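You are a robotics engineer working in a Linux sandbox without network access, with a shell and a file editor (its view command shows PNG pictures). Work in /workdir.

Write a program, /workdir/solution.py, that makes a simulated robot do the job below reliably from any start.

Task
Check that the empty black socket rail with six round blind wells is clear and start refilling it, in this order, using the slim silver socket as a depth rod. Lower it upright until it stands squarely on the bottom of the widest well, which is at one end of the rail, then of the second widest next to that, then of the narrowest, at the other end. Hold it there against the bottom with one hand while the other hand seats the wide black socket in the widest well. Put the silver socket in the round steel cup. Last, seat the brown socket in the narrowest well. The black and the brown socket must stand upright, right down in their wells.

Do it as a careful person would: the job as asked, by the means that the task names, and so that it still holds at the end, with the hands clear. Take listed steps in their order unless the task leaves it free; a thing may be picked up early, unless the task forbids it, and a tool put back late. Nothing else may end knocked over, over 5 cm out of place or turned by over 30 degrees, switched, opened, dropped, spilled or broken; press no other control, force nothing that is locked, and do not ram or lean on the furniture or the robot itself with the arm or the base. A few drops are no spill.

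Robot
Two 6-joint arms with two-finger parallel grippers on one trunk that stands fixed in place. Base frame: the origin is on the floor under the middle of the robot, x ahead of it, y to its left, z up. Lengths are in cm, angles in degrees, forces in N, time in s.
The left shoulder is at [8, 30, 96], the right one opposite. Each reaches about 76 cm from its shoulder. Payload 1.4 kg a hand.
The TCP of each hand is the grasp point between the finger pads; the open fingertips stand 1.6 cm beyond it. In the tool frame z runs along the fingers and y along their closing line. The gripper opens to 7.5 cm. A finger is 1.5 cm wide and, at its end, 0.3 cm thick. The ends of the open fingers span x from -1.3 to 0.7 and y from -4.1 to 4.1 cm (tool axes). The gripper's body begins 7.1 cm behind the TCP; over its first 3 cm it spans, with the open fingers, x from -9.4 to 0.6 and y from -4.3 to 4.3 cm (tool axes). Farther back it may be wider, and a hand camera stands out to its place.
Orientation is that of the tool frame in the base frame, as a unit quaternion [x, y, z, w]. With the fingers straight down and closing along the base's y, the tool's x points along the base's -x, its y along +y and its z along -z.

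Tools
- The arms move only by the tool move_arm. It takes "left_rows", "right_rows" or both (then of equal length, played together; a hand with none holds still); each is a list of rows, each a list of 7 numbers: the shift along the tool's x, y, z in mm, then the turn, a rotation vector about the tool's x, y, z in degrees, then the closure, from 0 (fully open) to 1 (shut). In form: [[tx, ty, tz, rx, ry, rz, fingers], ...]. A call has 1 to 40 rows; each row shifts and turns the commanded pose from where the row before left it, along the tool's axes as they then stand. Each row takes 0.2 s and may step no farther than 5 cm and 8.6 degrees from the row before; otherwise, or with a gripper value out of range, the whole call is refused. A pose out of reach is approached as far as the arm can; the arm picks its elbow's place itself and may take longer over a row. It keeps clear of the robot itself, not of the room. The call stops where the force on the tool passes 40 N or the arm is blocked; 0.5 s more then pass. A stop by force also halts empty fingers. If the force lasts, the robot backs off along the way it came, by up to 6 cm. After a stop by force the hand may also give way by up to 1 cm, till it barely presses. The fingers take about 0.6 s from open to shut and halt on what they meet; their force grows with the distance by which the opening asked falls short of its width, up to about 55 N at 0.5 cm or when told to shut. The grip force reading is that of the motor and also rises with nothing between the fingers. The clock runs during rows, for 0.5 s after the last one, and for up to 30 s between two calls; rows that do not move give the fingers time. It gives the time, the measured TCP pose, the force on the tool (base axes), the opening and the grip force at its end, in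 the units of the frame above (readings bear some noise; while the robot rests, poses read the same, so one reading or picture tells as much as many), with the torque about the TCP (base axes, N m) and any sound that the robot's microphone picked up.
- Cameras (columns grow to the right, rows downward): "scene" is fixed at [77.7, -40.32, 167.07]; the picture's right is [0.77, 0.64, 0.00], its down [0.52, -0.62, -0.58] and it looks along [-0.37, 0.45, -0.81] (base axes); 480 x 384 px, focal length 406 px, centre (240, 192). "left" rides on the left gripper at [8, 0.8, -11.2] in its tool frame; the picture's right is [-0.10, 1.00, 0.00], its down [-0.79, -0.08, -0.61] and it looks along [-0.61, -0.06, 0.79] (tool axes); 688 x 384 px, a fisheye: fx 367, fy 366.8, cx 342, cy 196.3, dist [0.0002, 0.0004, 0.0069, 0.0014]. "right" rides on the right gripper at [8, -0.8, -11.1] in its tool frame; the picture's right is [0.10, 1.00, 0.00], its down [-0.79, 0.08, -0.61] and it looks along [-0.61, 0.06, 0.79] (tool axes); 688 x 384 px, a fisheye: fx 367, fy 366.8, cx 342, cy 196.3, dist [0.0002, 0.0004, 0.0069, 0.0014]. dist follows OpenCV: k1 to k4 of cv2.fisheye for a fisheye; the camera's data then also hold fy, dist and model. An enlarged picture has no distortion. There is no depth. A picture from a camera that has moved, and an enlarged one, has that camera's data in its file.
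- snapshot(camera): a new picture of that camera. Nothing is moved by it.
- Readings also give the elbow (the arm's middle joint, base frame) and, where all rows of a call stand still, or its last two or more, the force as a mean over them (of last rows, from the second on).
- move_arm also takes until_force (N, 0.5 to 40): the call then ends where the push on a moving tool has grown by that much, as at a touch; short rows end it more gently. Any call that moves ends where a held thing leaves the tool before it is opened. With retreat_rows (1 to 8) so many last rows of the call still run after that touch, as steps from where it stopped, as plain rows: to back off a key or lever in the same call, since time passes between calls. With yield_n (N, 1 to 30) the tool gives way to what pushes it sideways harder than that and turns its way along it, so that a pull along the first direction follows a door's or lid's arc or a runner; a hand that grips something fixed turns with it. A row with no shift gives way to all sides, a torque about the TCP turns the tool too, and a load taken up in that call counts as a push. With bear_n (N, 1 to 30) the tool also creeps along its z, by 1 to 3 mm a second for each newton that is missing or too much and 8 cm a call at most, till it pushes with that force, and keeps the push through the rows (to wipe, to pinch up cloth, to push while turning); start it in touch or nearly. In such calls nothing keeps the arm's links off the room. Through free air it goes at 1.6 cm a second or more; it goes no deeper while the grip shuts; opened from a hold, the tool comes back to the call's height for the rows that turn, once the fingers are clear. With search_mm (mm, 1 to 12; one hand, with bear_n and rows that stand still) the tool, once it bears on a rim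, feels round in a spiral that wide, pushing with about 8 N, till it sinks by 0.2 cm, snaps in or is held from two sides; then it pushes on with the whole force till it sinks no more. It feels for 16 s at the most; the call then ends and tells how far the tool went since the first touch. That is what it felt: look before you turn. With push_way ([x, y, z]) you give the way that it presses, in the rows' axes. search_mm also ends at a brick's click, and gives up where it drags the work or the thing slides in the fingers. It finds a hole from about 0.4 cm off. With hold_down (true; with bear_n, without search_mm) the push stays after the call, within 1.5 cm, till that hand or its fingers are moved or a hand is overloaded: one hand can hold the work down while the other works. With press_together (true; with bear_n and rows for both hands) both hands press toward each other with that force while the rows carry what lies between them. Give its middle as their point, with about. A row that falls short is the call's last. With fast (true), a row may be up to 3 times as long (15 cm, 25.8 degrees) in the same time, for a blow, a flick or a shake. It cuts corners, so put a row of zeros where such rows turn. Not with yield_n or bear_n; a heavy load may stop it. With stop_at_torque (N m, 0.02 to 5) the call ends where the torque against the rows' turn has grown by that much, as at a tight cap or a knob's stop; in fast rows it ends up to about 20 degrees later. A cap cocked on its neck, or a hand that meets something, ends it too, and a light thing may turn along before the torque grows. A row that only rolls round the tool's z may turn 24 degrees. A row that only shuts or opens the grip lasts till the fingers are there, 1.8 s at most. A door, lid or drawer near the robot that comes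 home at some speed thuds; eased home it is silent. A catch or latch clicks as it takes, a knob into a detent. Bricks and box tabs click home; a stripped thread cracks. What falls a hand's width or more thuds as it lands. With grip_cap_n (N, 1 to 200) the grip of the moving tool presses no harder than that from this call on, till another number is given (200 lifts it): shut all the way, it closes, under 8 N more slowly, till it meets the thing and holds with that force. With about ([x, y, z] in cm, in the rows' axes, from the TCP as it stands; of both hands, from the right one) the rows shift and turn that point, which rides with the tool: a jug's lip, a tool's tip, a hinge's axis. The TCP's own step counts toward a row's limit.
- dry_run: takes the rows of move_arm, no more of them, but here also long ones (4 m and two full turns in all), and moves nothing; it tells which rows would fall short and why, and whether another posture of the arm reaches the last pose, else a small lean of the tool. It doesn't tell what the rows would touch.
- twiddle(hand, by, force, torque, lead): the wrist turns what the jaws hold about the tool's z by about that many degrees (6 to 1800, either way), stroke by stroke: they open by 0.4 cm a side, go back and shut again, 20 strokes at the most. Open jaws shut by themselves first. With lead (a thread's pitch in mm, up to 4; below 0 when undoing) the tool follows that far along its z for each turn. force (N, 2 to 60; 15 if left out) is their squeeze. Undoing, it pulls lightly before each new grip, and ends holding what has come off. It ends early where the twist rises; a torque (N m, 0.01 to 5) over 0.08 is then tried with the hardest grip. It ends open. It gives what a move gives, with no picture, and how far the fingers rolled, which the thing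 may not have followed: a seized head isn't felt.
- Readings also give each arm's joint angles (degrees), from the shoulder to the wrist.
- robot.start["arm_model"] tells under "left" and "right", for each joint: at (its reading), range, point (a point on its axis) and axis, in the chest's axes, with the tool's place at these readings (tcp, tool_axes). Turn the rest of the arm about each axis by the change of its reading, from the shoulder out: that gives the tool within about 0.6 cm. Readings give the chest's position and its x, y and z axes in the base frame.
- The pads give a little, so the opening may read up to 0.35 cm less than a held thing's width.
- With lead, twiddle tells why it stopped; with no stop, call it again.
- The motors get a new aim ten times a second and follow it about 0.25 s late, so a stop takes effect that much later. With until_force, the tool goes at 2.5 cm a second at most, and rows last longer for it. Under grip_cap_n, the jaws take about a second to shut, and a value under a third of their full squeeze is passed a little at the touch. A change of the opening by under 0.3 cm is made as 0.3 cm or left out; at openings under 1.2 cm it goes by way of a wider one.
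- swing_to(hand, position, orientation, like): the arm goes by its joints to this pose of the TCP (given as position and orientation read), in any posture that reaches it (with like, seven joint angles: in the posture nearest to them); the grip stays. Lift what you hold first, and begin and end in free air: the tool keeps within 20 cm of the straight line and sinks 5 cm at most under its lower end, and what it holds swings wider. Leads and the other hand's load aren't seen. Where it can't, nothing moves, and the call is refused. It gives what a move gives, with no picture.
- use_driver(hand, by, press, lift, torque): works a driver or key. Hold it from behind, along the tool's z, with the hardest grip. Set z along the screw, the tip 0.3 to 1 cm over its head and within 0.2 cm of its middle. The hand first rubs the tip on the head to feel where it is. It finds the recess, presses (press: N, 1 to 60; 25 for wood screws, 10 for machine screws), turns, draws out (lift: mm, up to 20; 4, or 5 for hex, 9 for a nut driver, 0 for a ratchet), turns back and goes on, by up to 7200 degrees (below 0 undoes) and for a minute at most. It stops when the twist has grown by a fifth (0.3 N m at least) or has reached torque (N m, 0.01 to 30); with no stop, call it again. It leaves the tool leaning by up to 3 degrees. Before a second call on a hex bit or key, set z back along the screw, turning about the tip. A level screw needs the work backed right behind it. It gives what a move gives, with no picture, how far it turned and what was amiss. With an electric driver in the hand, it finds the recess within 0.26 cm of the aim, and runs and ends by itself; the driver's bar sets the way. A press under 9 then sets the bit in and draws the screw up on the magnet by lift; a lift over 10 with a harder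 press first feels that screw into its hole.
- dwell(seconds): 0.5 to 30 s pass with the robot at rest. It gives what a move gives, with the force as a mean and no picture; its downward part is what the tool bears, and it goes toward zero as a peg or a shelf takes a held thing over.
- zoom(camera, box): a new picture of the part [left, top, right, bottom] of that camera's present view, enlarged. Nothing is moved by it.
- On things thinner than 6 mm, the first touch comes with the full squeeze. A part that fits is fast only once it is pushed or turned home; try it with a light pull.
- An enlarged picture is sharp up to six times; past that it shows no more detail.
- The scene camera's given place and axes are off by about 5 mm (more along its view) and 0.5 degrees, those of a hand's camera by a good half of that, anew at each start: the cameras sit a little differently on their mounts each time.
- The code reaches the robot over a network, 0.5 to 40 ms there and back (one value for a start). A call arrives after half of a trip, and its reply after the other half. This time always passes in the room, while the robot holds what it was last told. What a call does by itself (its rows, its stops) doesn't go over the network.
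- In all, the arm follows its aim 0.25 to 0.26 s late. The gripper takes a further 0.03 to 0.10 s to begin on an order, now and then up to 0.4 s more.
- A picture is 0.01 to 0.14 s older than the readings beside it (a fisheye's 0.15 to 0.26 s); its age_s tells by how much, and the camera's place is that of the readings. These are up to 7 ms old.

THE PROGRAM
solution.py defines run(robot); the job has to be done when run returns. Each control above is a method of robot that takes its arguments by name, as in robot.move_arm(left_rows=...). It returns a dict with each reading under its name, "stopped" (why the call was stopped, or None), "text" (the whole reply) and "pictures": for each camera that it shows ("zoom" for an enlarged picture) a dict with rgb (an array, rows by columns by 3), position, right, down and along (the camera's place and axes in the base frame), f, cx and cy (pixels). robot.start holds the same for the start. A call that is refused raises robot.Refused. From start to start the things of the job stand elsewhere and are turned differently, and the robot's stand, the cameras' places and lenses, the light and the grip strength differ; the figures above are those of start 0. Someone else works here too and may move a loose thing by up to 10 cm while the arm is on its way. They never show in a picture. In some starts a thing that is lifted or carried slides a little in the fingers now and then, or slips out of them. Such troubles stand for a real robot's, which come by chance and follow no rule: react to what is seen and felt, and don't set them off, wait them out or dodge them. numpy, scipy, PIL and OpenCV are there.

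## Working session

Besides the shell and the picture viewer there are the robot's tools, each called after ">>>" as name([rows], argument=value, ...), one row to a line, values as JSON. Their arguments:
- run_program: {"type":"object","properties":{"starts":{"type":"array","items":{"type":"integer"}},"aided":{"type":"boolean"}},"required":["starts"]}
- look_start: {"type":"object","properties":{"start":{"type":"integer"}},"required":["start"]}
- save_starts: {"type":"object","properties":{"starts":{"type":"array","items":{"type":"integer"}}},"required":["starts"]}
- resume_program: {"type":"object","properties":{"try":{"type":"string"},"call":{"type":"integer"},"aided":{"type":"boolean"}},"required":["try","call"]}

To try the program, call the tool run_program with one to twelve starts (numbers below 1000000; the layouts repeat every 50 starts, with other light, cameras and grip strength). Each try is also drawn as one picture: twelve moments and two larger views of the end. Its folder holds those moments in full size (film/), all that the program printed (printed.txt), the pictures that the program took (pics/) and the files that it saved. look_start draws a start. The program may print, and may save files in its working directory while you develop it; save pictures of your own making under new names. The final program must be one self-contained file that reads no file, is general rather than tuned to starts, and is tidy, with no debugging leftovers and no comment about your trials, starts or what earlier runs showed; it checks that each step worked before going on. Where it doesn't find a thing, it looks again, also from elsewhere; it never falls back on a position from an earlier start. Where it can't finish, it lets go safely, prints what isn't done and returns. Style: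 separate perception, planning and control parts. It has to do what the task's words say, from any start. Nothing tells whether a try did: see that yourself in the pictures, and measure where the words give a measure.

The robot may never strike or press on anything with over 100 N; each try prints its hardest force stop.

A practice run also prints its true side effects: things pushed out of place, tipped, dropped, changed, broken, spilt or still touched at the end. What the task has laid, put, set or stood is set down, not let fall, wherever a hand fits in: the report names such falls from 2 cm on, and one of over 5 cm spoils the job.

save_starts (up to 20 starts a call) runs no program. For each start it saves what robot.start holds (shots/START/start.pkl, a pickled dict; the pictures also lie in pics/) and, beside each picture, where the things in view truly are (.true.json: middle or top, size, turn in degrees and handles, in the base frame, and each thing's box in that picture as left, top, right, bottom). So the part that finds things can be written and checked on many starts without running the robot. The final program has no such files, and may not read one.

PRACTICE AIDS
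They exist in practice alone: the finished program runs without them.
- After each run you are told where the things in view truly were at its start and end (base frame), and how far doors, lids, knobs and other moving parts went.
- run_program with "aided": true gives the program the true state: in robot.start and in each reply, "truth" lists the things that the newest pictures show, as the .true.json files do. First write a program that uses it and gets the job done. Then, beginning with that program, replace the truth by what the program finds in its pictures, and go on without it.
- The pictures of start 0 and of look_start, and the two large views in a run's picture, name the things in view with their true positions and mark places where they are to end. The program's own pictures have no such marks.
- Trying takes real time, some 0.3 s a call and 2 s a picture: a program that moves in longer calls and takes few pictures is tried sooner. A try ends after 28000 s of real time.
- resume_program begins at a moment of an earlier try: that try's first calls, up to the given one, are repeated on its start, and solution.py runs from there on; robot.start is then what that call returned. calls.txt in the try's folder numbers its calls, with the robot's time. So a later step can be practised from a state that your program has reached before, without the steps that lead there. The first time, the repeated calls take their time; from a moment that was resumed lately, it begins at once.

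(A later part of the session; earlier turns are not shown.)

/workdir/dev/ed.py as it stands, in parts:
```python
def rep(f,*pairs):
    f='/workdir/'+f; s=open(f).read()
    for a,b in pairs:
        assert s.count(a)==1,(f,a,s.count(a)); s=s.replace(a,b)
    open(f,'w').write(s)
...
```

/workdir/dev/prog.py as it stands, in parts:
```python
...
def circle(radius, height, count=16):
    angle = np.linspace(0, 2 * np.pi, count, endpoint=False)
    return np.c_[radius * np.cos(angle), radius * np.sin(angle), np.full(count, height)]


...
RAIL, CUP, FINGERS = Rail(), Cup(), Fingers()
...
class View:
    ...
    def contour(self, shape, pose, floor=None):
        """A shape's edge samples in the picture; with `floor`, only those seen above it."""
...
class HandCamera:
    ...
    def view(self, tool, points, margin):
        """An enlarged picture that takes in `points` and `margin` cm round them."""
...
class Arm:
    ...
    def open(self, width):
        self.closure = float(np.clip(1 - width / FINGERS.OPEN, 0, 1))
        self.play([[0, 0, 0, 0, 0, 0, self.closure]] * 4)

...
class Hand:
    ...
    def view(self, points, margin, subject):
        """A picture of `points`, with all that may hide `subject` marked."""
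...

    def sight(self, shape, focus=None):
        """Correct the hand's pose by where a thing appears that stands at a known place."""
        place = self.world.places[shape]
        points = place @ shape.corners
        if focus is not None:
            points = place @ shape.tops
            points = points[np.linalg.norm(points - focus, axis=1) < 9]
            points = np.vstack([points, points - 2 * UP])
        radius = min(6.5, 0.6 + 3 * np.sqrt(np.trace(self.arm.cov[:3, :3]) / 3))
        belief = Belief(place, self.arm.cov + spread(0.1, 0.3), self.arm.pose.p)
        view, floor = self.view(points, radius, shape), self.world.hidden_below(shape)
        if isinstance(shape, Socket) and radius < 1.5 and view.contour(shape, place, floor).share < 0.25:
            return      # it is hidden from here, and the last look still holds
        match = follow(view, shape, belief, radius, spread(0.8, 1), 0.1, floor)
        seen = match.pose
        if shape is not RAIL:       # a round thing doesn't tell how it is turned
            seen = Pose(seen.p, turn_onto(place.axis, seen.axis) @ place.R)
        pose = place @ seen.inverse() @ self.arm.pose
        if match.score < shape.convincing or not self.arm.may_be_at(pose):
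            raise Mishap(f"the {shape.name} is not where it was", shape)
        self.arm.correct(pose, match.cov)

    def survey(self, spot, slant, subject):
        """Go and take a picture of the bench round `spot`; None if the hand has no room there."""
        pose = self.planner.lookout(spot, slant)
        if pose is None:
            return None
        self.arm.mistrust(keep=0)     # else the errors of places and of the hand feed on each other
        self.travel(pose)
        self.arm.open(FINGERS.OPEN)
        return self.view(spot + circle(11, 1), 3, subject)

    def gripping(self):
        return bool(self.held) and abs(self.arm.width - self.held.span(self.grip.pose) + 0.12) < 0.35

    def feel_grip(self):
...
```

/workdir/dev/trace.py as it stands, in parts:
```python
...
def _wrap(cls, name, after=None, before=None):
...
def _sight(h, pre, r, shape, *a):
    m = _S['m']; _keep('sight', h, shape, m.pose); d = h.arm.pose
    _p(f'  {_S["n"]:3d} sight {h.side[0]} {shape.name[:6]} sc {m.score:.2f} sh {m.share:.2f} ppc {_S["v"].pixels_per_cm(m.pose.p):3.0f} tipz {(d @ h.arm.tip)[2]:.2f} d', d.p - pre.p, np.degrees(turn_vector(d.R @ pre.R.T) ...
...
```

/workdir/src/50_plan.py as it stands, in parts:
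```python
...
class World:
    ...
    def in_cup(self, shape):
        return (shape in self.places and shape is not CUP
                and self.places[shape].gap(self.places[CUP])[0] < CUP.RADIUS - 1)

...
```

```bash
cd /workdir; cat src/40_camera.py; cat src/30_view.py
```

```text
# ======================================================================
# Perception: taking pictures
# ======================================================================

SCENE_DOUBT = spread(0.8, 0.6)      # how well the scene camera's pose is known
HAND_DOUBT = spread(1.8, 3.0)       # and that of a hand's camera, before it has seen anything


def camera_pose(picture):
    axes = np.column_stack([picture["right"], picture["down"], picture["along"]])
    return Pose(picture["position"], Rotation.from_matrix(axes).as_matrix())


def scene_view(robot, tiles=4):
    """The scene camera's picture of the work area, put together from enlarged parts."""
    whole = robot.start["pictures"]["scene"]
    pose, (height, width) = camera_pose(whole), whole["rgb"].shape[:2]
    spots = grid(*(np.arange(low, high, 2.0) for low, high in WORK_AREA), (BENCH, BENCH + 5))
    size = np.array([width, height]) // tiles
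    needed = {tuple(cell) for cell in (View(whole, pose).project(spots)[0] // size).astype(int)}
    rgb = cv2.resize(whole["rgb"], None, fx=tiles, fy=tiles)
    for column, row in sorted(needed & set(product(range(tiles), repeat=2))):
        box = np.r_[size * (column, row), size * (column + 1, row + 1)].tolist()
        part = robot.zoom(camera="scene", box=box)["pictures"]["zoom"]["rgb"]
        rgb[row * height:(row + 1) * height, column * width:(column + 1) * width] = part
    return View({"rgb": rgb, **{key: tiles * whole[key] for key in ("f", "cx", "cy")}}, pose)


class HandCamera:
    """The fisheye camera on a hand; `mount` is its pose in the tool frame."""

    def __init__(self, robot, side, tool):
        self.robot, self.side = robot, side
        self.lens = robot.start["pictures"][side]
        self.mount = tool.inverse() @ camera_pose(self.lens)
        self.checked = False

    def view(self, tool, points, margin):
        """An enlarged picture that takes in `points` and `margin` cm round them."""
        pose = tool @ self.mount
        local = pose.inverse() @ points
        across = np.linalg.norm(local[:, :2], axis=1)[:, None] + 1e-9
        pixels = self.lens["f"] * local[:, :2] / across * np.arctan2(across, local[:, 2:])
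        pixels += (self.lens["cx"], self.lens["cy"])
        room = self.lens["f"] * margin / np.linalg.norm(local, axis=1).min()
        size = np.array(self.lens["rgb"].shape[1::-1])
        low = np.clip(pixels.min(0) - room, (100, 0), size - (160, 60))
        high = np.clip(pixels.max(0) + room, low + 60, size - (100, 0))
        reply = self.robot.zoom(camera=self.side, box=np.r_[low, high].astype(int).tolist())
        return View(reply["pictures"]["zoom"], pose)

    def check_mount(self):
        """Correct the mount by where the fully open fingers appear."""
        view = self.view(Pose(), FINGERS.corners, 0.6)
        match = locate(view, FINGERS, Belief(Pose(), spread(0.3, 0.3), np.zeros(3)), 0.8)
        if match.score > 0.6:
            self.mount, self.checked = match.pose.inverse() @ self.mount, True


# ======================================================================
# Perception: fitting shapes to pictures
# ======================================================================

Contour = namedtuple("Contour", "points pixels normals sign weight share")
Hint = namedtuple("Hint", "response pose")
Belief = namedtuple("Belief", "pose cov pivot")     # cov: of a shift, and a turn about pivot
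Match = namedtuple("Match", "pose cov score share merit")

EVIDENCE = 150.0      # as how many independent edge points a whole outline counts


class View:
    """An undistorted picture, the place of its camera and what blocks its sight."""

    def __init__(self, picture, pose):
        self.pose, self.f, self.rgb = pose, picture["f"], picture["rgb"]
        self.centre = np.array([picture["cx"], picture["cy"]]) - 0.5
        self.gray = self.rgb @ np.float32([0, 0.3, 0.7])      # brown and bench differ most in blue
        self.size = np.array(self.gray.shape[::-1])
        self.blocked_beyond = np.full(self.gray.shape, np.inf, np.float32)
        self.pyramid = {}

    def project(self, points):
        local = self.pose.inverse() @ points
        depth = np.maximum(local[..., 2], 0.1)
        return self.centre + self.f * local[..., :2] / depth[..., None], depth

    def pixels_per_cm(self, point):
        return self.f / self.project(point)[1]

    def sees(self, points):
        pixels, depth = self.project(points)
        seen = (pixels > 4).all(1) & (pixels < self.size - 5).all(1) & (depth > 1)
        column, row = pixels[seen].round().astype(int).T
        seen[seen] = depth[seen] < self.blocked_beyond[row, column]
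        return seen

    def onto_bench(self, shape, pose):
        """The pose slid along the line of sight until the shape rests on the bench."""
        sight = pose.p - self.pose.p
        return pose.shifted(sight * (shape.resting(pose).p - pose.p)[2] / sight[2])

    def block(self, corners, depth=None):
        """Mark the hull of `corners` as hiding all that lies beyond `depth`."""
        pixels, depths = self.project(corners)
        if depths.min() < 1:
            return
        hull = cv2.convexHull(np.clip(pixels, -9000, 9000).round().astype(np.int32))
        mask = cv2.fillConvexPoly(np.zeros(self.gray.shape, np.uint8), hull, 1)
        cv2.polylines(mask, [hull], True, 1, int(4 + 0.1 * self.f / depths.mean()))
        depth = depths.mean() if depth is None else depth
        self.blocked_beyond[mask > 0] = np.minimum(self.blocked_beyond[mask > 0], depth)
        self.pyramid = {}

    def changes_since(self, earlier):
        """A copy that shows only the patches, too small for an arm, that differ from an earlier picture."""
        ratio = cv2.GaussianBlur(np.log((self.gray + 20) / (earlier.gray + 20)), (0, 0), 1.5)
        changed = cv2.dilate(np.uint8(abs(ratio - np.median(ratio)) > 0.15), np.ones((15, 15)))
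        _, patches, boxes, _ = cv2.connectedComponentsWithStats(changed)
        small, view = boxes[:, cv2.CC_STAT_AREA] < (0.1 * self.f) ** 2, copy(self)
        view.blocked_beyond, view.pyramid = np.where(small[patches], self.blocked_beyond, 0), {}
        return view

    def contour(self, shape, pose, floor=None):
        """A shape's edge samples in the picture; with `floor`, only those seen above it."""
        rows = shape.edges(pose.inverse() @ self.pose.p)
        points = pose @ rows[:, :3]
        pixels = self.project(points)[0]
        along, outward = (self.project(points + 0.01 * rows[:, k:k + 3] @ pose.R.T)[0] - pixels
                          for k in (3, 6))
        normals = along[:, ::-1] * [-1, 1] / (np.linalg.norm(along, axis=1)[:, None] + 1e-12)
        normals[np.sum(normals * outward, 1) < 0] *= -1
        keep = np.ones(len(rows), bool) if floor is None else self.sees(points) & (points[:, 2] > floor)
        weight = rows[keep, 10] / rows[:, 10].sum()
        return Contour(points[keep], pixels[keep], normals[keep], rows[keep, 9], weight, weight.sum())

    def slopes(self, step):
        """Edge directions, with and without sign, in a copy `step` times smaller."""
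        if step not in self.pyramid:
            small = cv2.resize(np.log(self.gray + 20), None, fx=1 / step, fy=1 / step,
                               interpolation=cv2.INTER_AREA)
            small = cv2.GaussianBlur(small, (0, 0), 0.9)
            x, y = cv2.Sobel(small, -1, 1, 0) / 8, cv2.Sobel(small, -1, 0, 1) / 8
            x, y = np.array([x, y]) / (np.hypot(x, y) + 0.015)
            free = cv2.resize(np.float32(self.blocked_beyond > 0), small.shape[::-1])
            self.pyramid[step] = np.dstack([x, y, x * x - y * y, 2 * x * y]) * free[..., None]
        return self.pyramid[step]

    def edges_near(self, contour, reach):
        """Offsets along each sample's normal, and strengths, of its four best edges."""
        steps = np.arange(-reach - 4, reach + 5)
        sideways = contour.normals[:, ::-1] * [1, -1]
        across = contour.pixels[:, None] + contour.normals[:, None] * steps[:, None]
        strip = np.mean([cv2.remap(self.gray, np.float32(across + k * sideways[:, None]), None,
                                   cv2.INTER_LINEAR, borderMode=cv2.BORDER_REPLICATE)
                         for k in range(-3, 4)], 0)
        level = gaussian_filter1d(strip, 1.0, axis=1)[:, 4:-4]
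        slope = gaussian_filter1d(strip, 1.0, axis=1, order=1)
        slope = np.where(contour.sign[:, None] == 0, abs(slope), slope)
        before, here, after = slope[:, 3:-5], slope[:, 4:-4], slope[:, 5:-3]
        peak = (here > before) & (here >= after) & (here > 0)
        bend = np.minimum(before - 2 * here + after, -1e-6)
        offsets = steps[4:-4] + peak * 0.5 * (before - after) / bend
        contrast = peak * here / (0.7 + 0.012 * level)
        best = np.argsort(-contrast, axis=1)[:, :4]
        contrast = np.take_along_axis(contrast, best, 1)
        strength = contrast ** 2 / (1 + contrast ** 2) * (0.7 + 0.15 * np.log1p(contrast))
        return np.take_along_axis(offsets, best, 1), strength

    def sensitivity(self, contour, pivot):
        """Pixels along each normal per unit of shift, and of turn about `pivot`."""
        depth = self.project(contour.points)[1]
        radial = np.sum(contour.normals * (contour.pixels - self.centre), 1)
        per_shift = np.c_[self.f * contour.normals, -radial] / depth[:, None] @ self.pose.R.T
        return np.hstack([per_shift, np.cross(contour.points - pivot, per_shift)])


def slide(view, shape, pose, radius):
    """Slide a shape's outline over the picture near `pose`; returns the two best, distinct Hints."""
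    scale = view.pixels_per_cm(pose.p)
    step = 2 ** max(0, round(2 * np.log2(shape.grain * scale)) / 2)
    field, contour = view.slopes(step), view.contour(shape, pose)
    cells = np.round((contour.pixels + 0.5) / step - 0.5).astype(int)
    first, size, room = cells.min(0), np.ptp(cells, axis=0) + 1, int(radius * scale / step) + 1
    if size.max() > 600:
        return []
    x, y = contour.normals.T
    plain = 1 - 0.7 * contour.sign
    stencil = np.zeros((size[1], size[0], 4), np.float32)
    np.add.at(stencil, tuple((cells - first).T[::-1]), contour.weight[:, None] * np.c_[
        x * contour.sign, y * contour.sign, (x * x - y * y) * plain, 2 * x * y * plain])
    patch = cv2.warpAffine(field, np.c_[np.eye(2), room - first], tuple(map(int, size + 2 * room)),
                           flags=cv2.INTER_NEAREST)
    responses, hints = cv2.matchTemplate(patch, stencil, cv2.TM_CCORR), []
    for _ in range(2):
        _, response, _, spot = cv2.minMaxLoc(responses)
        shift = view.pose.R[:, :2] @ (np.array(spot) - room) * step / scale
        hints.append(Hint(response, pose.shifted(shift)))
        cv2.circle(responses, spot, int(1.5 * scale / step), -1, -1)
    return hints


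def shortlist(view, hints, count):
    """The poses of the best hints, but no more than three for any one spot in the picture."""
    poses = []
    for _, pose in sorted(hints, key=lambda hint: -hint.response):
        gaps = [np.linalg.norm(view.project(other.p)[0] - view.project(pose.p)[0]) for other in poses]
        if np.sum(np.less(gaps, 1.5 * view.pixels_per_cm(pose.p))) < 3:
            poses.append(pose)
        if len(poses) == count:
            break
    return poses


def refine(view, shape, belief, pose, floor=-np.inf, trials=32):
    """Draw a shape's edges from `pose` onto those of the picture, within what `belief` allows."""
    prior = np.linalg.inv(belief.cov)
    random = np.random.default_rng(0)
    scale = view.pixels_per_cm(pose.p)
    noise = 0.6 + 0.008 * scale
    for reach in (int(4 + 3 * shape.grain * scale), int(4 + 0.1 * scale), int(3 + 0.03 * scale)):
        contour = view.contour(shape, pose, floor)
        if contour.share < 0.12:
            return Match(pose, belief.cov, 0.0, 0.0, -np.inf)
        pivot = pose @ (belief.pose.inverse() @ belief.pivot)
        strayed = np.r_[pivot - belief.pivot, turn_vector(pose.R @ belief.pose.R.T)]
        offsets, strengths = view.edges_near(contour, reach)
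        J = view.sensitivity(contour, pivot)
        scatter = np.linalg.inv((J.T * contour.weight) @ J / (reach / 2.5) ** 2 + prior)
        steps = random.standard_normal((trials, 6)) @ np.linalg.cholesky(scatter).T
        steps[0] = 0
        for width in np.geomspace(max(noise, reach / 4), noise, 7):
            closeness = 1 / (1 + ((offsets - (steps @ J.T)[..., None]) / width) ** 2)
            pick = (strengths * closeness).argmax(2)[..., None]
            trust = np.take_along_axis(strengths * closeness ** 2, pick, 2)[..., 0]
            trust *= EVIDENCE * contour.weight / width ** 2
            aims = np.take_along_axis(offsets[None], pick, 2)[..., 0]
            information = (J.T * trust[:, None]) @ J + prior
            steps = np.linalg.solve(information, ((trust * aims) @ J - prior @ strayed)[..., None])[..., 0]
        misses = offsets - (steps @ J.T)[..., None]
        support = (strengths / (1 + (misses / noise) ** 2)).max(2) @ contour.weight
        merit = support - np.sum((steps + strayed) @ prior * (steps + strayed), 1) / EVIDENCE
        best = merit.argmax()
        pose = pose.turned(turn(steps[best, 3:]), pivot).shifted(steps[best, :3])
    return Match(pose, np.linalg.inv(information[best]), support[best] / contour.share,
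                 contour.share, merit[best])


def locate(view, shape, belief, radius, floor=-np.inf):
    """The best fit of a shape within about `radius` of where it is believed to be."""
    def best_of(poses):
        return max((refine(view, shape, belief, pose, floor) for pose in poses), key=lambda m: m.merit)

    def farther(pose, by):
        return pose.shifted(by * unit(pose.p - view.pose.p))

    samples = np.random.default_rng(0).standard_normal((16, 6)) @ np.linalg.cholesky(belief.cov).T
    guesses = [farther(belief.pose.turned(turn(sample[3:]), belief.pose.p), sample[:3] @ view.pose.axis)
               for sample in samples * np.linspace(0, 1, len(samples))[:, None] ** 0.5]
    hints = [hint for guess in guesses for hint in slide(view, shape, guess, radius)]
    match = best_of([belief.pose] + shortlist(view, hints, 9 if radius > 2 else 4))
    if radius > 2:      # its distance is the least certain part
        guesses = [farther(Pose(match.pose.p, R), share * radius)
                   for R in (match.pose.R, belief.pose.R) for share in np.linspace(-0.6, 0.6, 9)]
        match = best_of([match.pose] + [hint.pose for guess in guesses
                                        for hint in slide(view, shape, guess, 1.5)[:1]])
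    for pose in [match.pose.shifted(match.pose.R @ shift) for shift in shape.repeats]:
        rival = refine(view, shape, belief._replace(pose=pose), pose, floor)
        if rival.score > match.score + 0.06 and rival.share > 0.25:
            match = rival
    return match


def follow(view, shape, belief, radius, jolt, margin, floor):
    """Fit a shape where it is expected, unless a fit that allows for a `jolt` is better by `margin`."""
    calm = locate(view, shape, belief, radius, floor)
    jolted = locate(view, shape, belief._replace(cov=belief.cov + jolt), radius + 1.2, floor)
    return jolted if min(jolted.merit - calm.merit, jolted.score - calm.score) > margin else calm


def search(view, shape, ways, doubt):
    """Fits of a shape that rests in one of `ways` anywhere in the work area."""
    spacing = (5 + 30 * shape.grain) * np.clip((view.pose.p[2] - BENCH) / 70, 0.4, 1)
    spots = grid(*(np.arange(low + spacing / 2, high, spacing) for low, high in WORK_AREA), (BENCH,))
    spots = spots[(abs(view.project(spots)[0] / view.size - 0.5) < 0.6).all(1)]
    hints = [hint for spot, way in product(spots, ways)
             for hint in slide(view, shape, way.shifted(spot), 0.7 * spacing)]
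    poses = [view.onto_bench(shape, pose) for pose in shortlist(view, hints, 10)]
    poses += [pose @ shape.end_for_end for pose in poses if pose.lying]
    doubt = doubt + spread((1, 1, 0.1), (0.1, 0.1, 4))
    return [locate(view, shape, Belief(pose, doubt, pose.p), 1.0) for pose in poses]


def groove_credit(view, shape, pose):
    """What a socket's fit gains if a dark line runs where its groove should be."""
    if not isinstance(shape, Socket):
        return 0.0
    eye = pose.inverse() @ view.pose.p
    arcs = [curved(height * UP, shape.radius, np.arctan2(eye[1], eye[0]), 0.8, UP, 60, 0, 0)[:, :3]
            for height in shape.groove + np.linspace(-0.3, 0.3, 31)]
    strip = cv2.remap(view.gray, np.float32(view.project(pose @ arcs)[0]), None, cv2.INTER_LINEAR)
    profile = np.log(strip + 8).mean(1)
    return np.clip(np.max(np.minimum(profile[:-10], profile[10:]) - profile[5:-5]) / 2, 0, 0.15)


def find(view, shape, doubt, earlier=None):
    """Where a shape stands, if it is to be seen; `doubt` is the covariance of the camera's own pose.

    Given an `earlier` picture of the scene, a socket is also sought lying on its side.
    """
    near_by = view.pose.p[2] - BENCH < 50       # then a thing's size tells its distance
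    matches = search(view, shape, shape.ways, doubt)
    if earlier:
        fallen = search(view if near_by else view.changes_since(earlier), shape, shape.fallen, doubt)
        matches += [match for match in fallen if not near_by or match.pose.p[2] < BENCH + shape.radius + 2]
    rated = [(match, groove_credit(view, shape, match.pose)) for match in matches if match.share > 0.5]
    best, credit = max(rated, key=lambda pair: pair[0].merit + pair[1], default=(None, 0))
    if best is None or best.score + credit < shape.unmistakable:
        return None
    return shape.resting(best.pose if near_by else view.onto_bench(shape, best.pose))


def clutter(view):
    """Tops of whatever may stand where the picture does not show bare bench."""
    spots = grid(*(np.arange(low - 6, high, 1.0) for low, high in WORK_AREA), (BENCH,))
    spots = spots[view.sees(spots)]
    column, row = view.project(spots)[0].round().astype(int).T
    colour = cv2.blur(view.rgb, (5, 5))[row, column] + 1.0
    warmth, light = np.log(colour[:, 0] / colour[:, 2]), colour.sum(1)
    lit = light > np.median(light)
    odd = (abs(warmth - np.median(warmth[lit])) > 0.2) | (light < 0.3 * np.median(light[lit]))
    return spots[odd] + 3.5 * UP
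```

```bash
cd /workdir; cat dev/trace.py; grep -hE "find (silver|black|brown) socket \(" runs/03[0156]*/trace.txt | awk '$1>19' | cut -c1-150 | head -70
```

```text
# ---------------- development tracing (not part of the final program) ----------------
import pickle as _pk, traceback as _tb
np.set_printoptions(suppress=True, precision=2, linewidth=200)
_N = {'silver socket': 'deep socket', 'black socket': 'impact socket', 'brown socket': 'wrench socket', 'socket rail': 'socket rail', 'steel cup': 'steel parts cup'}
_S = dict(n=0, truth={}, fits=[], moves=[], out=[], t=0)
def _p(*a): _S['out'].append(' '.join(str(x) for x in a))
class _Rob:
    def __init__(s, r): s._r = r; s.start = r.start; s.Refused = r.Refused; s._t(r.start)
    def _t(s, o):
        for t in o.get('truth') or []: _S['truth'][t['name']] = t
    def __getattr__(s, name):
        def f(**kw):
            o = getattr(s._r, name)(**kw); _S['n'] += 1; s._t(o); _S['t'] = o.get('time', _S['t'])
            if name != 'zoom': _S['moves'].append((_S['n'], name, kw, {k: v for k, v in o.items() if k not in ('pictures', 'text', 'truth')}))
            if o.get('stopped') or 'thud' in o.get('text', ''): _p('  !!', _S['n'], o.get('stopped'), o['text'][-200:] if 'thud' in o['text'] else '')
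            return o
        return f
def _true(shape):
    t = _S['truth'].get(_N[shape.name])
    return (np.array(t['centre']), t['tilt']) if t else (np.full(3, np.nan), -1)
def _rel(s):
    tr = _S['truth'].get('socket rail')
    if not tr: return None
    return Pose(np.array(tr['centre']) - 1.1 * UP, yaw(tr['yaw'] + 180)).inverse() @ _true(s)[0] - s.height / 2 * UP
_loc = locate
def locate(view, shape, belief, radius, floor=-np.inf):
    m = _loc(view, shape, belief, radius, floor); _S['m'] = m; _S.setdefault('ms', []).append(m); _S['v'] = view; _S['b'] = (belief, radius, floor); return m
def _keep(kind, hand, shape, pose):
    v = _S['v']; b, r, fl = _S['b']
    _S['fits'].append(dict(n=_S['n'], kind=kind, side=hand.side, shape=getattr(shape, 'name', 'fingers'), cam=(v.pose.p, v.pose.R), f=v.f, c=v.centre + .5, jpg=cv2.imencode('.png', v.rgb)[1],
        blocked=cv2.imencode('.png', np.clip(v.blocked_beyond * 4, 0, 255).astype(np.uint8))[1], belief=(b.pose.p, b.pose.R, b.cov, b.pivot), radius=r, floor=fl, pose=(pose.p, pose.R), truth=dict(_S['truth'])))
def _wrap(cls, name, after=None, before=None):
    g = getattr(cls, name)
    def f(self, *a, **k):
        pre = before(self, *a, **k) if before else None
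        r = 'EXC'
        try: r = g(self, *a, **k); return r
        finally:
            if after: after(self, pre, r, *a, **k)
    setattr(cls, name, f)
def _sight(h, pre, r, shape, *a):
    m = _S['m']; _keep('sight', h, shape, m.pose); d = h.arm.pose
    _p(f'  {_S["n"]:3d} sight {h.side[0]} {shape.name[:6]} sc {m.score:.2f} sh {m.share:.2f} ppc {_S["v"].pixels_per_cm(m.pose.p):3.0f} tipz {(d @ h.arm.tip)[2]:.2f} d', d.p - pre.p, np.degrees(turn_vector(d.R @ pre.R.T)).round(1), 'err', d.p - h.arm.reading.p, np.degrees(turn_vector(h.arm.error.R)).round(1), 'FAIL' if r == 'EXC' else '')
_wrap(Hand, 'sight', _sight, lambda h, *a: h.arm.pose)
def _grip(h, pre, r, *a, **k):
    if r == 'EXC': return
    a_, b_ = _S['ms'][-2:]; g = h.grip.pose; s = h.arm.pose @ g; _keep('grip', h, h.held, s); c, t = _true(h.held); e = s @ (h.held.height / 2 * UP) - c
    if RAIL in h.world.places:
        rel = h.world.places[RAIL]; tr = _S['truth']['socket rail']; Tr = Pose(np.array(tr['centre']) - 1.1 * UP, yaw(tr['yaw'] + 180)); e = Tr @ rel.inverse() @ s @ (h.held.height / 2 * UP) - c
    o = h.arm.reach.outward(s.p); e = np.array([e @ o, e @ np.cross(UP, o), e[2]])
    _p(f'  {_S["n"]:3d} grip  {h.side[0]} {h.held.name[:6]} sc {a_.score:.2f}/{b_.score:.2f} mer {a_.merit:.2f}/{b_.merit:.2f} sh {a_.share:.2f} w {h.arm.width} foot', g.p, 'd', g.p - pre.p, f'{degrees_between(g.axis, pre.axis):.1f} lean {s.lean:.1f} true {t} est-true', e)
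_wrap(Hand, 'check_grip', _grip, lambda h, *a, **k: h.grip.pose)
_wrap(HandCamera, 'check_mount', lambda c, pre, r: (_keep('mount', c, FINGERS, _S['m'].pose), _p('  mount', c.side, f'{_S["m"].score:.2f}', _S['m'].pose.p)))
_wrap(Arm, 'settle', lambda a, pre, r, goal, *x, **k: _p(f'  {_S["n"]:3d} settle {a.side[0]} {_S["n"] - pre} calls {r}', a.miss(goal)[0], f'{np.degrees(np.linalg.norm(a.miss(goal)[1])):.1f}') if r is not True or _S['n'] - pre > 3 else 0, lambda *a, **k: _S['n'])
_wrap(Arm, 'sink', lambda a, pre, r, goal, *x: _p(f'  {_S["n"]:3d} sink {a.side[0]} {_S["n"] - pre} calls load',a.load[:3],'miss', a.miss(goal)[0], f'{np.degrees(np.linalg.norm(a.miss(goal)[1])):.1f}'), lambda *a, **k: _S['n'])
_wrap(Planner, 'shunt', lambda p, pre, r, *a: (_S.update(quiet=0), _p('  shunt', None if r is None or r == 'EXC' else (r[0].p, r[1].p, f'turn {r[0].gap(r[1])[1]:.0f} tilt {degrees_between(r[0].axis, -UP):.0f}'))), lambda *a: _S.update(quiet=1))
_wrap(Planner, 'grasp', lambda p, pre, r, s, *a: _S.get('quiet') or _p('  plan', s.name, a[0].p, r if r == 'EXC' or r[1] is None else f'cost {r[0]:.2f} tilt {degrees_between(r[1].axis, -UP):.0f} slant {np.degrees(np.arctan2(*r[1].axis[1::-1])) - p.reach.bearing(r[1].p):.0f} bite {86 + s.height - (r[1] @ FINGERTIP)[2]:.1f}'))
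for _m in ('pick', 'sound', 'seat', 'stand', 'put_in_cup', 'let_down'):
    def _end(h, pre, r, *a, _m=_m, **k):
        s = h.held or pre or SILVER
        if _S['truth'] and r != 'EXC': h.arm.robot.zoom(camera='scene', box=[0, 0, 480, 384])
        _p(f'{_S["n"]:3d} END {_m} {h.side} t={_S["t"]}', s.name, *_true(s), 'rel', _rel(s), 'silver', _rel(SILVER), _true(SILVER)[1], 'EXC' if r == 'EXC' else '')
    _wrap(Hand, _m, _end, lambda h, *a, **k: h.held)
def _seat(h, pre, r, well, s):
    if r == 'EXC': return
    m, k = _S['ms'][-2:]; _keep('seat', h, s, m.pose); _p(f'  {_S["n"]:3d} seat? {s.name} sc {m.score:.2f}/{k.score:.2f} sh {m.share:.2f} lean {m.pose.lean:.1f}', m.pose.p - h.world.bottom(well), [bool(x) for x in r])
_wrap(Hand, 'look_into', _seat)
_wrap(Planner, 'ramp', lambda h, pre, r, *g: _p(f'  {_S["n"]:3d} ramp', np.array(r)))
_print = print
def print(*a): _p('MISHAP', _S['n'], *a); _print(_S['n'], *a)
_fnd = find
def find(view, shape, *a, **k):
    _S['ms'] = []; r = _fnd(view, shape, *a, **k); ms = sorted(_S['ms'], key=lambda m: -m.merit)
    other = [m for m in ms if np.linalg.norm(m.pose.p - ms[0].pose.p) > 2.5 or (shape is RAIL and m.pose.gap(ms[0].pose)[1] > 30)]
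    _p(f'  {_S["n"]:3d} find', shape.name, (r @ (getattr(shape, 'height', 0) / 2 * UP), r.axis) if r else None, 'true', *_true(shape), _S['truth'].get(_N[shape.name], {}).get('yaw'), f'sc {ms[0].score:.2f} sh {ms[0].share:.2f}' if ms else '', f'next {other[0].score:.2f}' if other else '')
    if _S.get('lastv') is not view: _S['lastv'] = view; _S['fits'].append(dict(n=_S['n'], kind='survey', cam=(view.pose.p, view.pose.R), f=view.f, c=view.centre + .5, jpg=cv2.imencode('.png', view.rgb)[1], truth=dict(_S['truth'])))
    return r
_run = run
def run(robot):
    try: _run(_Rob(robot))
    except Exception: _p(_tb.format_exc()); print(_tb.format_exc()[-300:])
    open('trace.txt', 'w').write('\n'.join(_S['out']) + '\n'); _pk.dump(dict(fits=_S['fits'], moves=_S['moves']), open('trace.pkl', 'wb'))
  224 find black socket (array([55.09, 11.52, 87.59]), array([0.42, 0.91, 0.  ])) true [56.2 10.9 87.5] 90 -25.0 sc 0.78 sh 1.00 next 0.76
  280 find black socket (array([51.45,  7.11, 87.59]), array([0.21, 0.98, 0.  ])) true [52.6  6.5 87.5] 90 -12.0 sc 0.77 sh 1.00 next 0.73
  386 find black socket (array([49.68,  7.24, 87.59]), array([0.15, 0.99, 0.  ])) true [50.8  6.7 87.5] 90 -8.0 sc 0.73 sh 1.00 next 0.69
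  458 find black socket (array([49.68,  7.24, 87.59]), array([0.15, 0.99, 0.  ])) true [50.8  6.7 87.5] 90 -8.0 sc 0.73 sh 1.00 next 0.69
   20 find black socket (array([69.46, 18.04, 87.5 ]), array([-0.,  0.,  1.])) true [68.5 18.2 87.5] 0 43.0 sc 0.72 sh 1.00 next 0.42
   20 find brown socket (array([49.62, -7.79, 88.  ]), array([-0., -0.,  1.])) true [48.8 -7.6 88. ] 0 -114.0 sc 0.66 sh 1.00 next 0.36
   20 find silver socket (array([51.17,  9.29, 88.5 ]), array([-0.,  0.,  1.])) true [50.3  9.5 88.5] 0 162.0 sc 0.81 sh 1.00 next 0.26
   20 find black socket (array([38.6, 16. , 87.5]), array([-0.,  0.,  1.])) true [37.9 16.4 87.5] 0 -90.0 sc 0.62 sh 1.00 next 0.29
   20 find brown socket (array([ 50.06, -17.14,  88.  ]), array([-0., -0.,  1.])) true [ 49.9 -17.1  88. ] 0 -131.0 sc 0.61 sh 1.00 next 0.39
   20 find silver socket (array([52.06,  3.39, 88.5 ]), array([0., 0., 1.])) true [52.   3.3 88.5] 0 -19.0 sc 0.69 sh 1.00 next 0.37
   26 find black socket (array([66.41, 22.79, 87.5 ]), array([-0.,  0.,  1.])) true [66.2 22.7 87.5] 0 -38.0 sc 0.72 sh 0.87 next 0.33
   21 find black socket (array([43.29, 12.7 , 87.5 ]), array([0., 0., 1.])) true [43.6 14.  87.5] 0 57.0 sc 0.73 sh 1.00 next 0.37
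  298 find brown socket (array([ 56.1, -17.6,  88. ]), array([0., 0., 1.])) true [ 56.8 -16.2  88. ] 0 49.0 sc 0.88 sh 1.00 next 0.52
  340 find brown socket (array([ 52.63, -17.78,  87.15]), array([ 0.47, -0.88, -0.  ])) true [ 51.9 -16.5  87.1] 90 28.0 sc 0.48 sh 1.00 next 0.46
  395 find brown socket (array([48.62, -7.93, 87.15]), array([ 0.23, -0.97,  0.  ])) true [48.  -6.7 87.1] 90 14.0 sc 0.69 sh 1.00 next 0.58
  459 find brown socket (array([48.32, -6.02, 88.  ]), array([ 0., -0.,  1.])) true [47.7 -4.8 88. ] 0 23.0 sc 0.74 sh 1.00 next 0.54
  191 find brown socket (array([41.94, -2.88, 88.  ]), array([ 0., -0.,  1.])) true [42.4 -2.7 88. ] 0 6.0 sc 0.79 sh 1.00 next 0.23
  194 find black socket (array([51.51, 23.02, 87.5 ]), array([-0.,  0.,  1.])) true [50.7 23.4 87.5] 0 63.0 sc 0.67 sh 1.00 next 0.50
  299 find brown socket (array([ 52.45, -28.05,  88.  ]), array([-0., -0.,  1.])) true [ 53.5 -27.9  88. ] 0 59.0 sc 0.67 sh 1.00 next 0.28
  286 find brown socket (array([ 48.47, -15.64,  88.  ]), array([ 0., -0.,  1.])) true [ 48.7 -15.9  88. ] 0 -77.0 sc 0.66 sh 1.00 next 0.22
   20 find black socket (array([63.95, 15.89, 87.5 ]), array([ 0., -0.,  1.])) true [64.1 15.4 87.5] 0 28.0 sc 0.68 sh 1.00 next 0.40
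   20 find brown socket (array([ 63.41, -18.77,  88.  ]), array([ 0., -0.,  1.])) true [ 63.4 -18.7  88. ] 0 -61.0 sc 0.68 sh 1.00 next 0.34
   20 find silver socket (array([49.96, -0.93, 88.5 ]), array([0., 0., 1.])) true [50.3 -1.1 88.5] 0 -146.0 sc 0.82 sh 1.00 next 0.28
   20 find silver socket (array([43.59,  5.51, 88.5 ]), array([-0., -0.,  1.])) true [43.7  6.9 88.5] 0 130.0 sc 0.79 sh 0.90 next 0.25
  206 find black socket (array([44.43, 24.38, 87.5 ]), array([ 0., -0.,  1.])) true [44.4 23.2 87.5] 0 -157.0 sc 0.78 sh 1.00 next 0.48
  206 find brown socket (array([61.49, -6.03, 88.  ]), array([-0., -0.,  1.])) true [61.4 -6.6 88. ] 0 57.0 sc 0.83 sh 1.00 next 0.41
   21 find silver socket (array([42.01,  6.63, 88.5 ]), array([-0., -0.,  1.])) true [40.4  7.6 88.5] 0 -58.0 sc 0.73 sh 1.00 next 0.55
   65 find black socket (array([60.26, 17.44, 87.5 ]), array([0., 0., 1.])) true [60.9 18.7 87.5] 0 -82.0 sc 0.71 sh 1.00 next 0.50
  148 find black socket (array([60.25, 17.44, 87.5 ]), array([0., 0., 1.])) true [60.9 18.7 87.5] 0 -82.0 sc 0.69 sh 1.00 next 0.48
  223 find black socket (array([49.11, 18.09, 87.5 ]), array([ 0., -0.,  1.])) true [49.  17.2 87.5] 0 74.0 sc 0.81 sh 1.00 next 0.37
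  201 find black socket (array([57.94, 27.07, 87.5 ]), array([ 0., -0.,  1.])) true [57.4 26.7 87.5] 0 94.0 sc 0.75 sh 1.00 next 0.39
  201 find brown socket (array([66.35, -8.31, 88.  ]), array([-0., -0.,  1.])) true [65.7 -8.7 88. ] 0 34.0 sc 0.70 sh 1.00 next 0.27
```

```bash
cd /workdir; rm -rf /tmp/src_036; cp -r src /tmp/src_036; cat dev/ed.py; python3 - <<'E'
import sys; sys.path.insert(0,'dev')
from ed import rep
rep('src/70_hand.py',
('''    def sight(self, shape, focus=None):
        """Correct the hand's pose by where a thing appears that stands at a known place."""
''','''    def sight(self, shape, focus=None, least=0.0):
        """Correct the hand's pose by where a known thing appears, if the share `least` of it is in view."""
'''),
('''        if isinstance(shape, Socket) and radius < 1.5 and view.contour(shape, place, floor).share < 0.25:
            return      # it is hidden from here, and the last look still holds
''','''        if isinstance(shape, Socket) and radius < 1.5:
            least = 0.25      # if it is hidden from here, the last look still holds
        if view.contour(shape, place, floor).share < least:
            return
'''),
('''        self.arm.open(FINGERS.OPEN)
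        return self.view(spot + circle(11, 1), 3, subject)
''','''        self.arm.open(FINGERS.OPEN)
        if subject is not RAIL and RAIL in self.world.places:
            with suppress(Mishap):
                self.sight(RAIL, least=0.5)
        return self.view(spot + circle(11, 1), 3, subject)
'''))
rep('dev/trace.py',("def _sight(h, pre, r, shape, *a):","def _sight(h, pre, r, shape, *a, **k):"),("_wrap(Hand, 'sight', _sight, lambda h, *a: h.arm.pose)","_wrap(Hand, 'sight', _sight, lambda h, *a, **k: h.arm.pose)"))
E
cat dev/x22.py; dev/build.sh; awk 'length>110' dev/prog.py; grep -n "convincing\|unmistakable" src/20_shapes.py; ls runs | grep -E "^03[34]"
```

```text
def rep(f,*pairs):
    f='/workdir/'+f; s=open(f).read()
    for a,b in pairs:
        assert s.count(a)==1,(f,a,s.count(a)); s=s.replace(a,b)
    open(f,'w').write(s)
def between(f,a,b,new):
    f='/workdir/'+f; s=open(f).read(); i=s.index(a); j=s.index(b,i); open(f,'w').write(s[:i]+new+s[j:])


def _topple(job, hand, socket, rng):
    def action():
        hand.fetch(socket, [hand.planner.on_bench(socket, job.world.places[socket].p if socket in job.world.places else hand.source, (0,))])
    job.attempt(hand, socket, action)
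    place = hand.arm.pose @ hand.grip.pose
    out = hand.arm.reach.outward(place.p)
    ax = yaw(rng.choice([-90, 90, 180, -135, 135] if place.p[0] > 47 else [-60, 60, -40, 40])) @ np.cross(UP, out)
    ang = {SILVER: 22, BROWN: 42, BLACK: 58}[socket]
    goal = hand.arm.pose.turned(turn(np.radians(ang) * ax), place.p)
    goal = goal.shifted((BENCH + socket.radius * 0.8 + 0.5 - place.p[2]) * UP)
    with suppress(Mishap):
        hand.arm.settle(goal.shifted(2 * UP), 1, 1, 6)
        hand.arm.push(*hand.arm.miss(goal))
    hand.release(); hand.arm.open(7.5); hand.arm.wait(2)
    hand.arm.robot.zoom(camera='scene', box=[0, 0, 480, 384])
    _p('TOPPLED', socket.name, _S['truth'].get(_N[socket.name]))
def _run(robot):
    job = Job(robot); job.prepare()
    rng = np.random.default_rng(int(abs(job.world.places[RAIL].p[0]) * 1000))
    for hand, socket in ((job.filler, SILVER), (job.holder, BROWN), (job.filler, BLACK)):
        try:
            _topple(job, hand, socket, rng)
        except Mishap as m:
            print('topple failed', m); continue
        for k in range(3):
            try:
                job.recover(hand, socket, []); break
            except Mishap as m:
                print('recover:', m)
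        hand.park()
        hand.arm.robot.zoom(camera='scene', box=[0, 0, 480, 384])
        _p('RESULT', socket.name, *_true(socket)); print('RESULT', socket.name, *_true(socket))
1632 dev/prog.py
13:    convincing = 0.42    # least score at which a fit of it is believed where it is expected
14:    unmistakable = 0.57  # and in a search of the whole work area
53:    def __init__(self, name, radius, height, bores, groove, dark, bite, convincing=Shape.convincing):
54:        self.name, self.radius, self.height, self.convincing = name, radius, height, convincing
126:    grain, convincing, unmistakable = 0.2, 0.38, 0.48
169:BROWN = Socket("brown socket", 1.15, 4.0, (0.726, 0.52), 0.76, dark=True, bite=1.9, convincing=0.35)
033_start211
033_start218
033_start223
033_start228
033_start234
033_start237
034_start202
034_start207
034_start214
034_start223
034_start231
034_start237
```

```bash
cd /workdir; python3 - <<'E'
import sys; sys.path.insert(0,'dev')
from ed import rep
rep('src/50_plan.py',
('''        return (shape in self.places and shape is not CUP
''','''        return (shape in self.places and CUP in self.places and shape is not CUP
'''))
E
dev/build.sh
```

```text
1632 dev/prog.py
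```

>>> run_program(starts=[268,266], aided=true)

```text
start 268: the program ran to its end; ended at 384 s after 329 calls; force stops 0; side effects: none; picture: runs/037_start268/film.png
truly, at the start (base frame, cm): deep socket middle [40.4, 7.6, 88.5], turned -58.0 degrees; 21 mm well of the 14 to 21 mm rail top [62.0, 6.9, 86.4], turned -120.0 degrees; 19 mm well of the 14 to 21 mm rail top [60.2, 3.8, 86.4], turned -120.0 degrees; 14 mm well of the 14 to 21 mm rail top [53.8, -7.3, 86.4], turned -120.0 degrees; impact socket middle [60.9, 18.7, 87.5], turned -82.0 degrees; steel parts cup middle [62.2, -28.2, 88.5], turned 101.0 degrees; wrench socket middle [44.1, -7.9, 88.0], turned -107.0 degrees; angle iron middle [39.5, -36.3, 87.5], turned -90.0 degrees; box of staples middle [41.5, 36.0, 87.7], turned -80.0 degrees; wire wheel eye shield middle [43.4, 44.5, 107.3], turned to -0.0 degrees (shut 0.0, open 70.0); wire wheel middle [53.0, 44.5, 98.5], turned to 0.0 degrees (shut 0.0, open 360.0); tape measure middle [53.9, -46.8, 89.5], turned -50.0 degrees; grinder switch middle [46.1, 56.0, 89.6], turned to -0.0 degrees (shut 0.0, open 50.0); socket rail middle [58.0, 0.0, 87.1], turned -120.0 degrees
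truly, at the end (base frame, cm): deep socket middle [62.2, -28.4, 88.8], turned -96.0 degrees; 21 mm well of the 14 to 21 mm rail top [62.1, 7.0, 86.4], turned -120.0 degrees; 19 mm well of the 14 to 21 mm rail top [60.2, 3.8, 86.4], turned -120.0 degrees; 14 mm well of the 14 to 21 mm rail top [53.8, -7.3, 86.4], turned -120.0 degrees; impact socket middle [62.0, 6.9, 87.9], turned -93.0 degrees; steel parts cup middle [62.2, -28.2, 88.5], turned 101.0 degrees; wrench socket middle [53.6, -7.3, 88.4], turned -112.0 degrees; wire wheel eye shield middle [43.4, 44.5, 107.3], turned to -0.0 degrees (shut 0.0, open 70.0); angle iron middle [39.5, -36.3, 87.5], turned -90.0 degrees; box of staples middle [41.5, 36.0, 87.7], turned -80.0 degrees; wire wheel middle [53.0, 44.5, 98.5], turned to 0.0 degrees (shut 0.0, open 360.0); tape measure middle [53.9, -46.8, 89.5], turned -50.0 degrees; grinder switch middle [46.1, 56.0, 89.6], turned to -0.0 degrees (shut 0.0, open 50.0); socket rail middle [58.1, 0.0, 87.1], turned -120.0 degrees
truly, parts that move: wire wheel eye shield turns from 0 (shut) to 70 (open) degrees: -0 at the start, -0 to -0 on the way, -0 at the end; wire wheel turns from 0 (shut) to 360 (open) degrees: 0 at the start, 0 to 0 on the way, 0 at the end; grinder switch turns from 0 (shut) to 50 (open) degrees: -0 at the start, -0 to -0 on the way, -0 at the end

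start 266: the program ran to its end; ended at 372 s after 315 calls; force stops 0; side effects: none; picture: runs/037_start266/film.png
truly, at the start (base frame, cm): deep socket middle [43.7, 6.9, 88.5], turned 130.0 degrees; 21 mm well of the 14 to 21 mm rail top [62.0, 16.9, 86.4], turned -120.0 degrees; 19 mm well of the 14 to 21 mm rail top [60.2, 13.8, 86.4], turned -120.0 degrees; 14 mm well of the 14 to 21 mm rail top [53.8, 2.7, 86.4], turned -120.0 degrees; impact socket middle [39.9, 20.9, 87.5], turned -161.0 degrees; steel parts cup middle [63.6, -18.2, 88.5], turned 49.0 degrees; wrench socket middle [61.4, -6.6, 88.0], turned 57.0 degrees; angle iron middle [39.5, -26.3, 87.5], turned -90.0 degrees; box of staples middle [41.5, 46.0, 87.7], turned -80.0 degrees; tape measure middle [53.9, -36.8, 89.5], turned -50.0 degrees; socket rail middle [58.0, 10.0, 87.1], turned -120.0 degrees; wire wheel middle [53.0, 54.5, 98.5], turned to 0.0 degrees (shut 0.0, open 360.0); grinder switch middle [46.1, 66.0, 89.6], turned to -0.0 degrees (shut 0.0, open 50.0); bench grinder cord middle [80.1, 46.2, 90.0]
truly, at the end (base frame, cm): deep socket middle [63.4, -18.4, 88.8], turned 100.0 degrees; 21 mm well of the 14 to 21 mm rail top [62.0, 17.1, 86.4], turned -120.0 degrees; 19 mm well of the 14 to 21 mm rail top [60.2, 13.9, 86.4], turned -120.0 degrees; 14 mm well of the 14 to 21 mm rail top [53.9, 2.8, 86.4], turned -120.0 degrees; impact socket middle [62.1, 16.9, 87.9], turned -161.0 degrees; steel parts cup middle [63.6, -18.2, 88.5], turned 49.0 degrees; wrench socket middle [53.9, 2.8, 88.4], turned 70.0 degrees; angle iron middle [39.5, -26.3, 87.5], turned -90.0 degrees; box of staples middle [41.5, 46.0, 87.7], turned -80.0 degrees;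 wire wheel eye shield middle [43.4, 54.5, 107.3], turned to -0.0 degrees (shut 0.0, open 70.0); tape measure middle [53.9, -36.8, 89.5], turned -50.0 degrees; wire wheel middle [53.0, 54.5, 98.5], turned to 0.0 degrees (shut 0.0, open 360.0); socket rail middle [58.0, 10.1, 87.1], turned -120.0 degrees; grinder switch middle [46.1, 66.0, 89.6], turned to -0.0 degrees (shut 0.0, open 50.0)
truly, parts that move: wire wheel turns from 0 (shut) to 360 (open) degrees: 0 at the start, 0 to 0 on the way, 0 at the end; grinder switch turns from 0 (shut) to 50 (open) degrees: -0 at the start, -0 to -0 on the way, -0 at the end; wire wheel eye shield turns from 0 (shut) to 70 (open) degrees: -0 at the start, -0 to -0 on the way, -0 at the end
```

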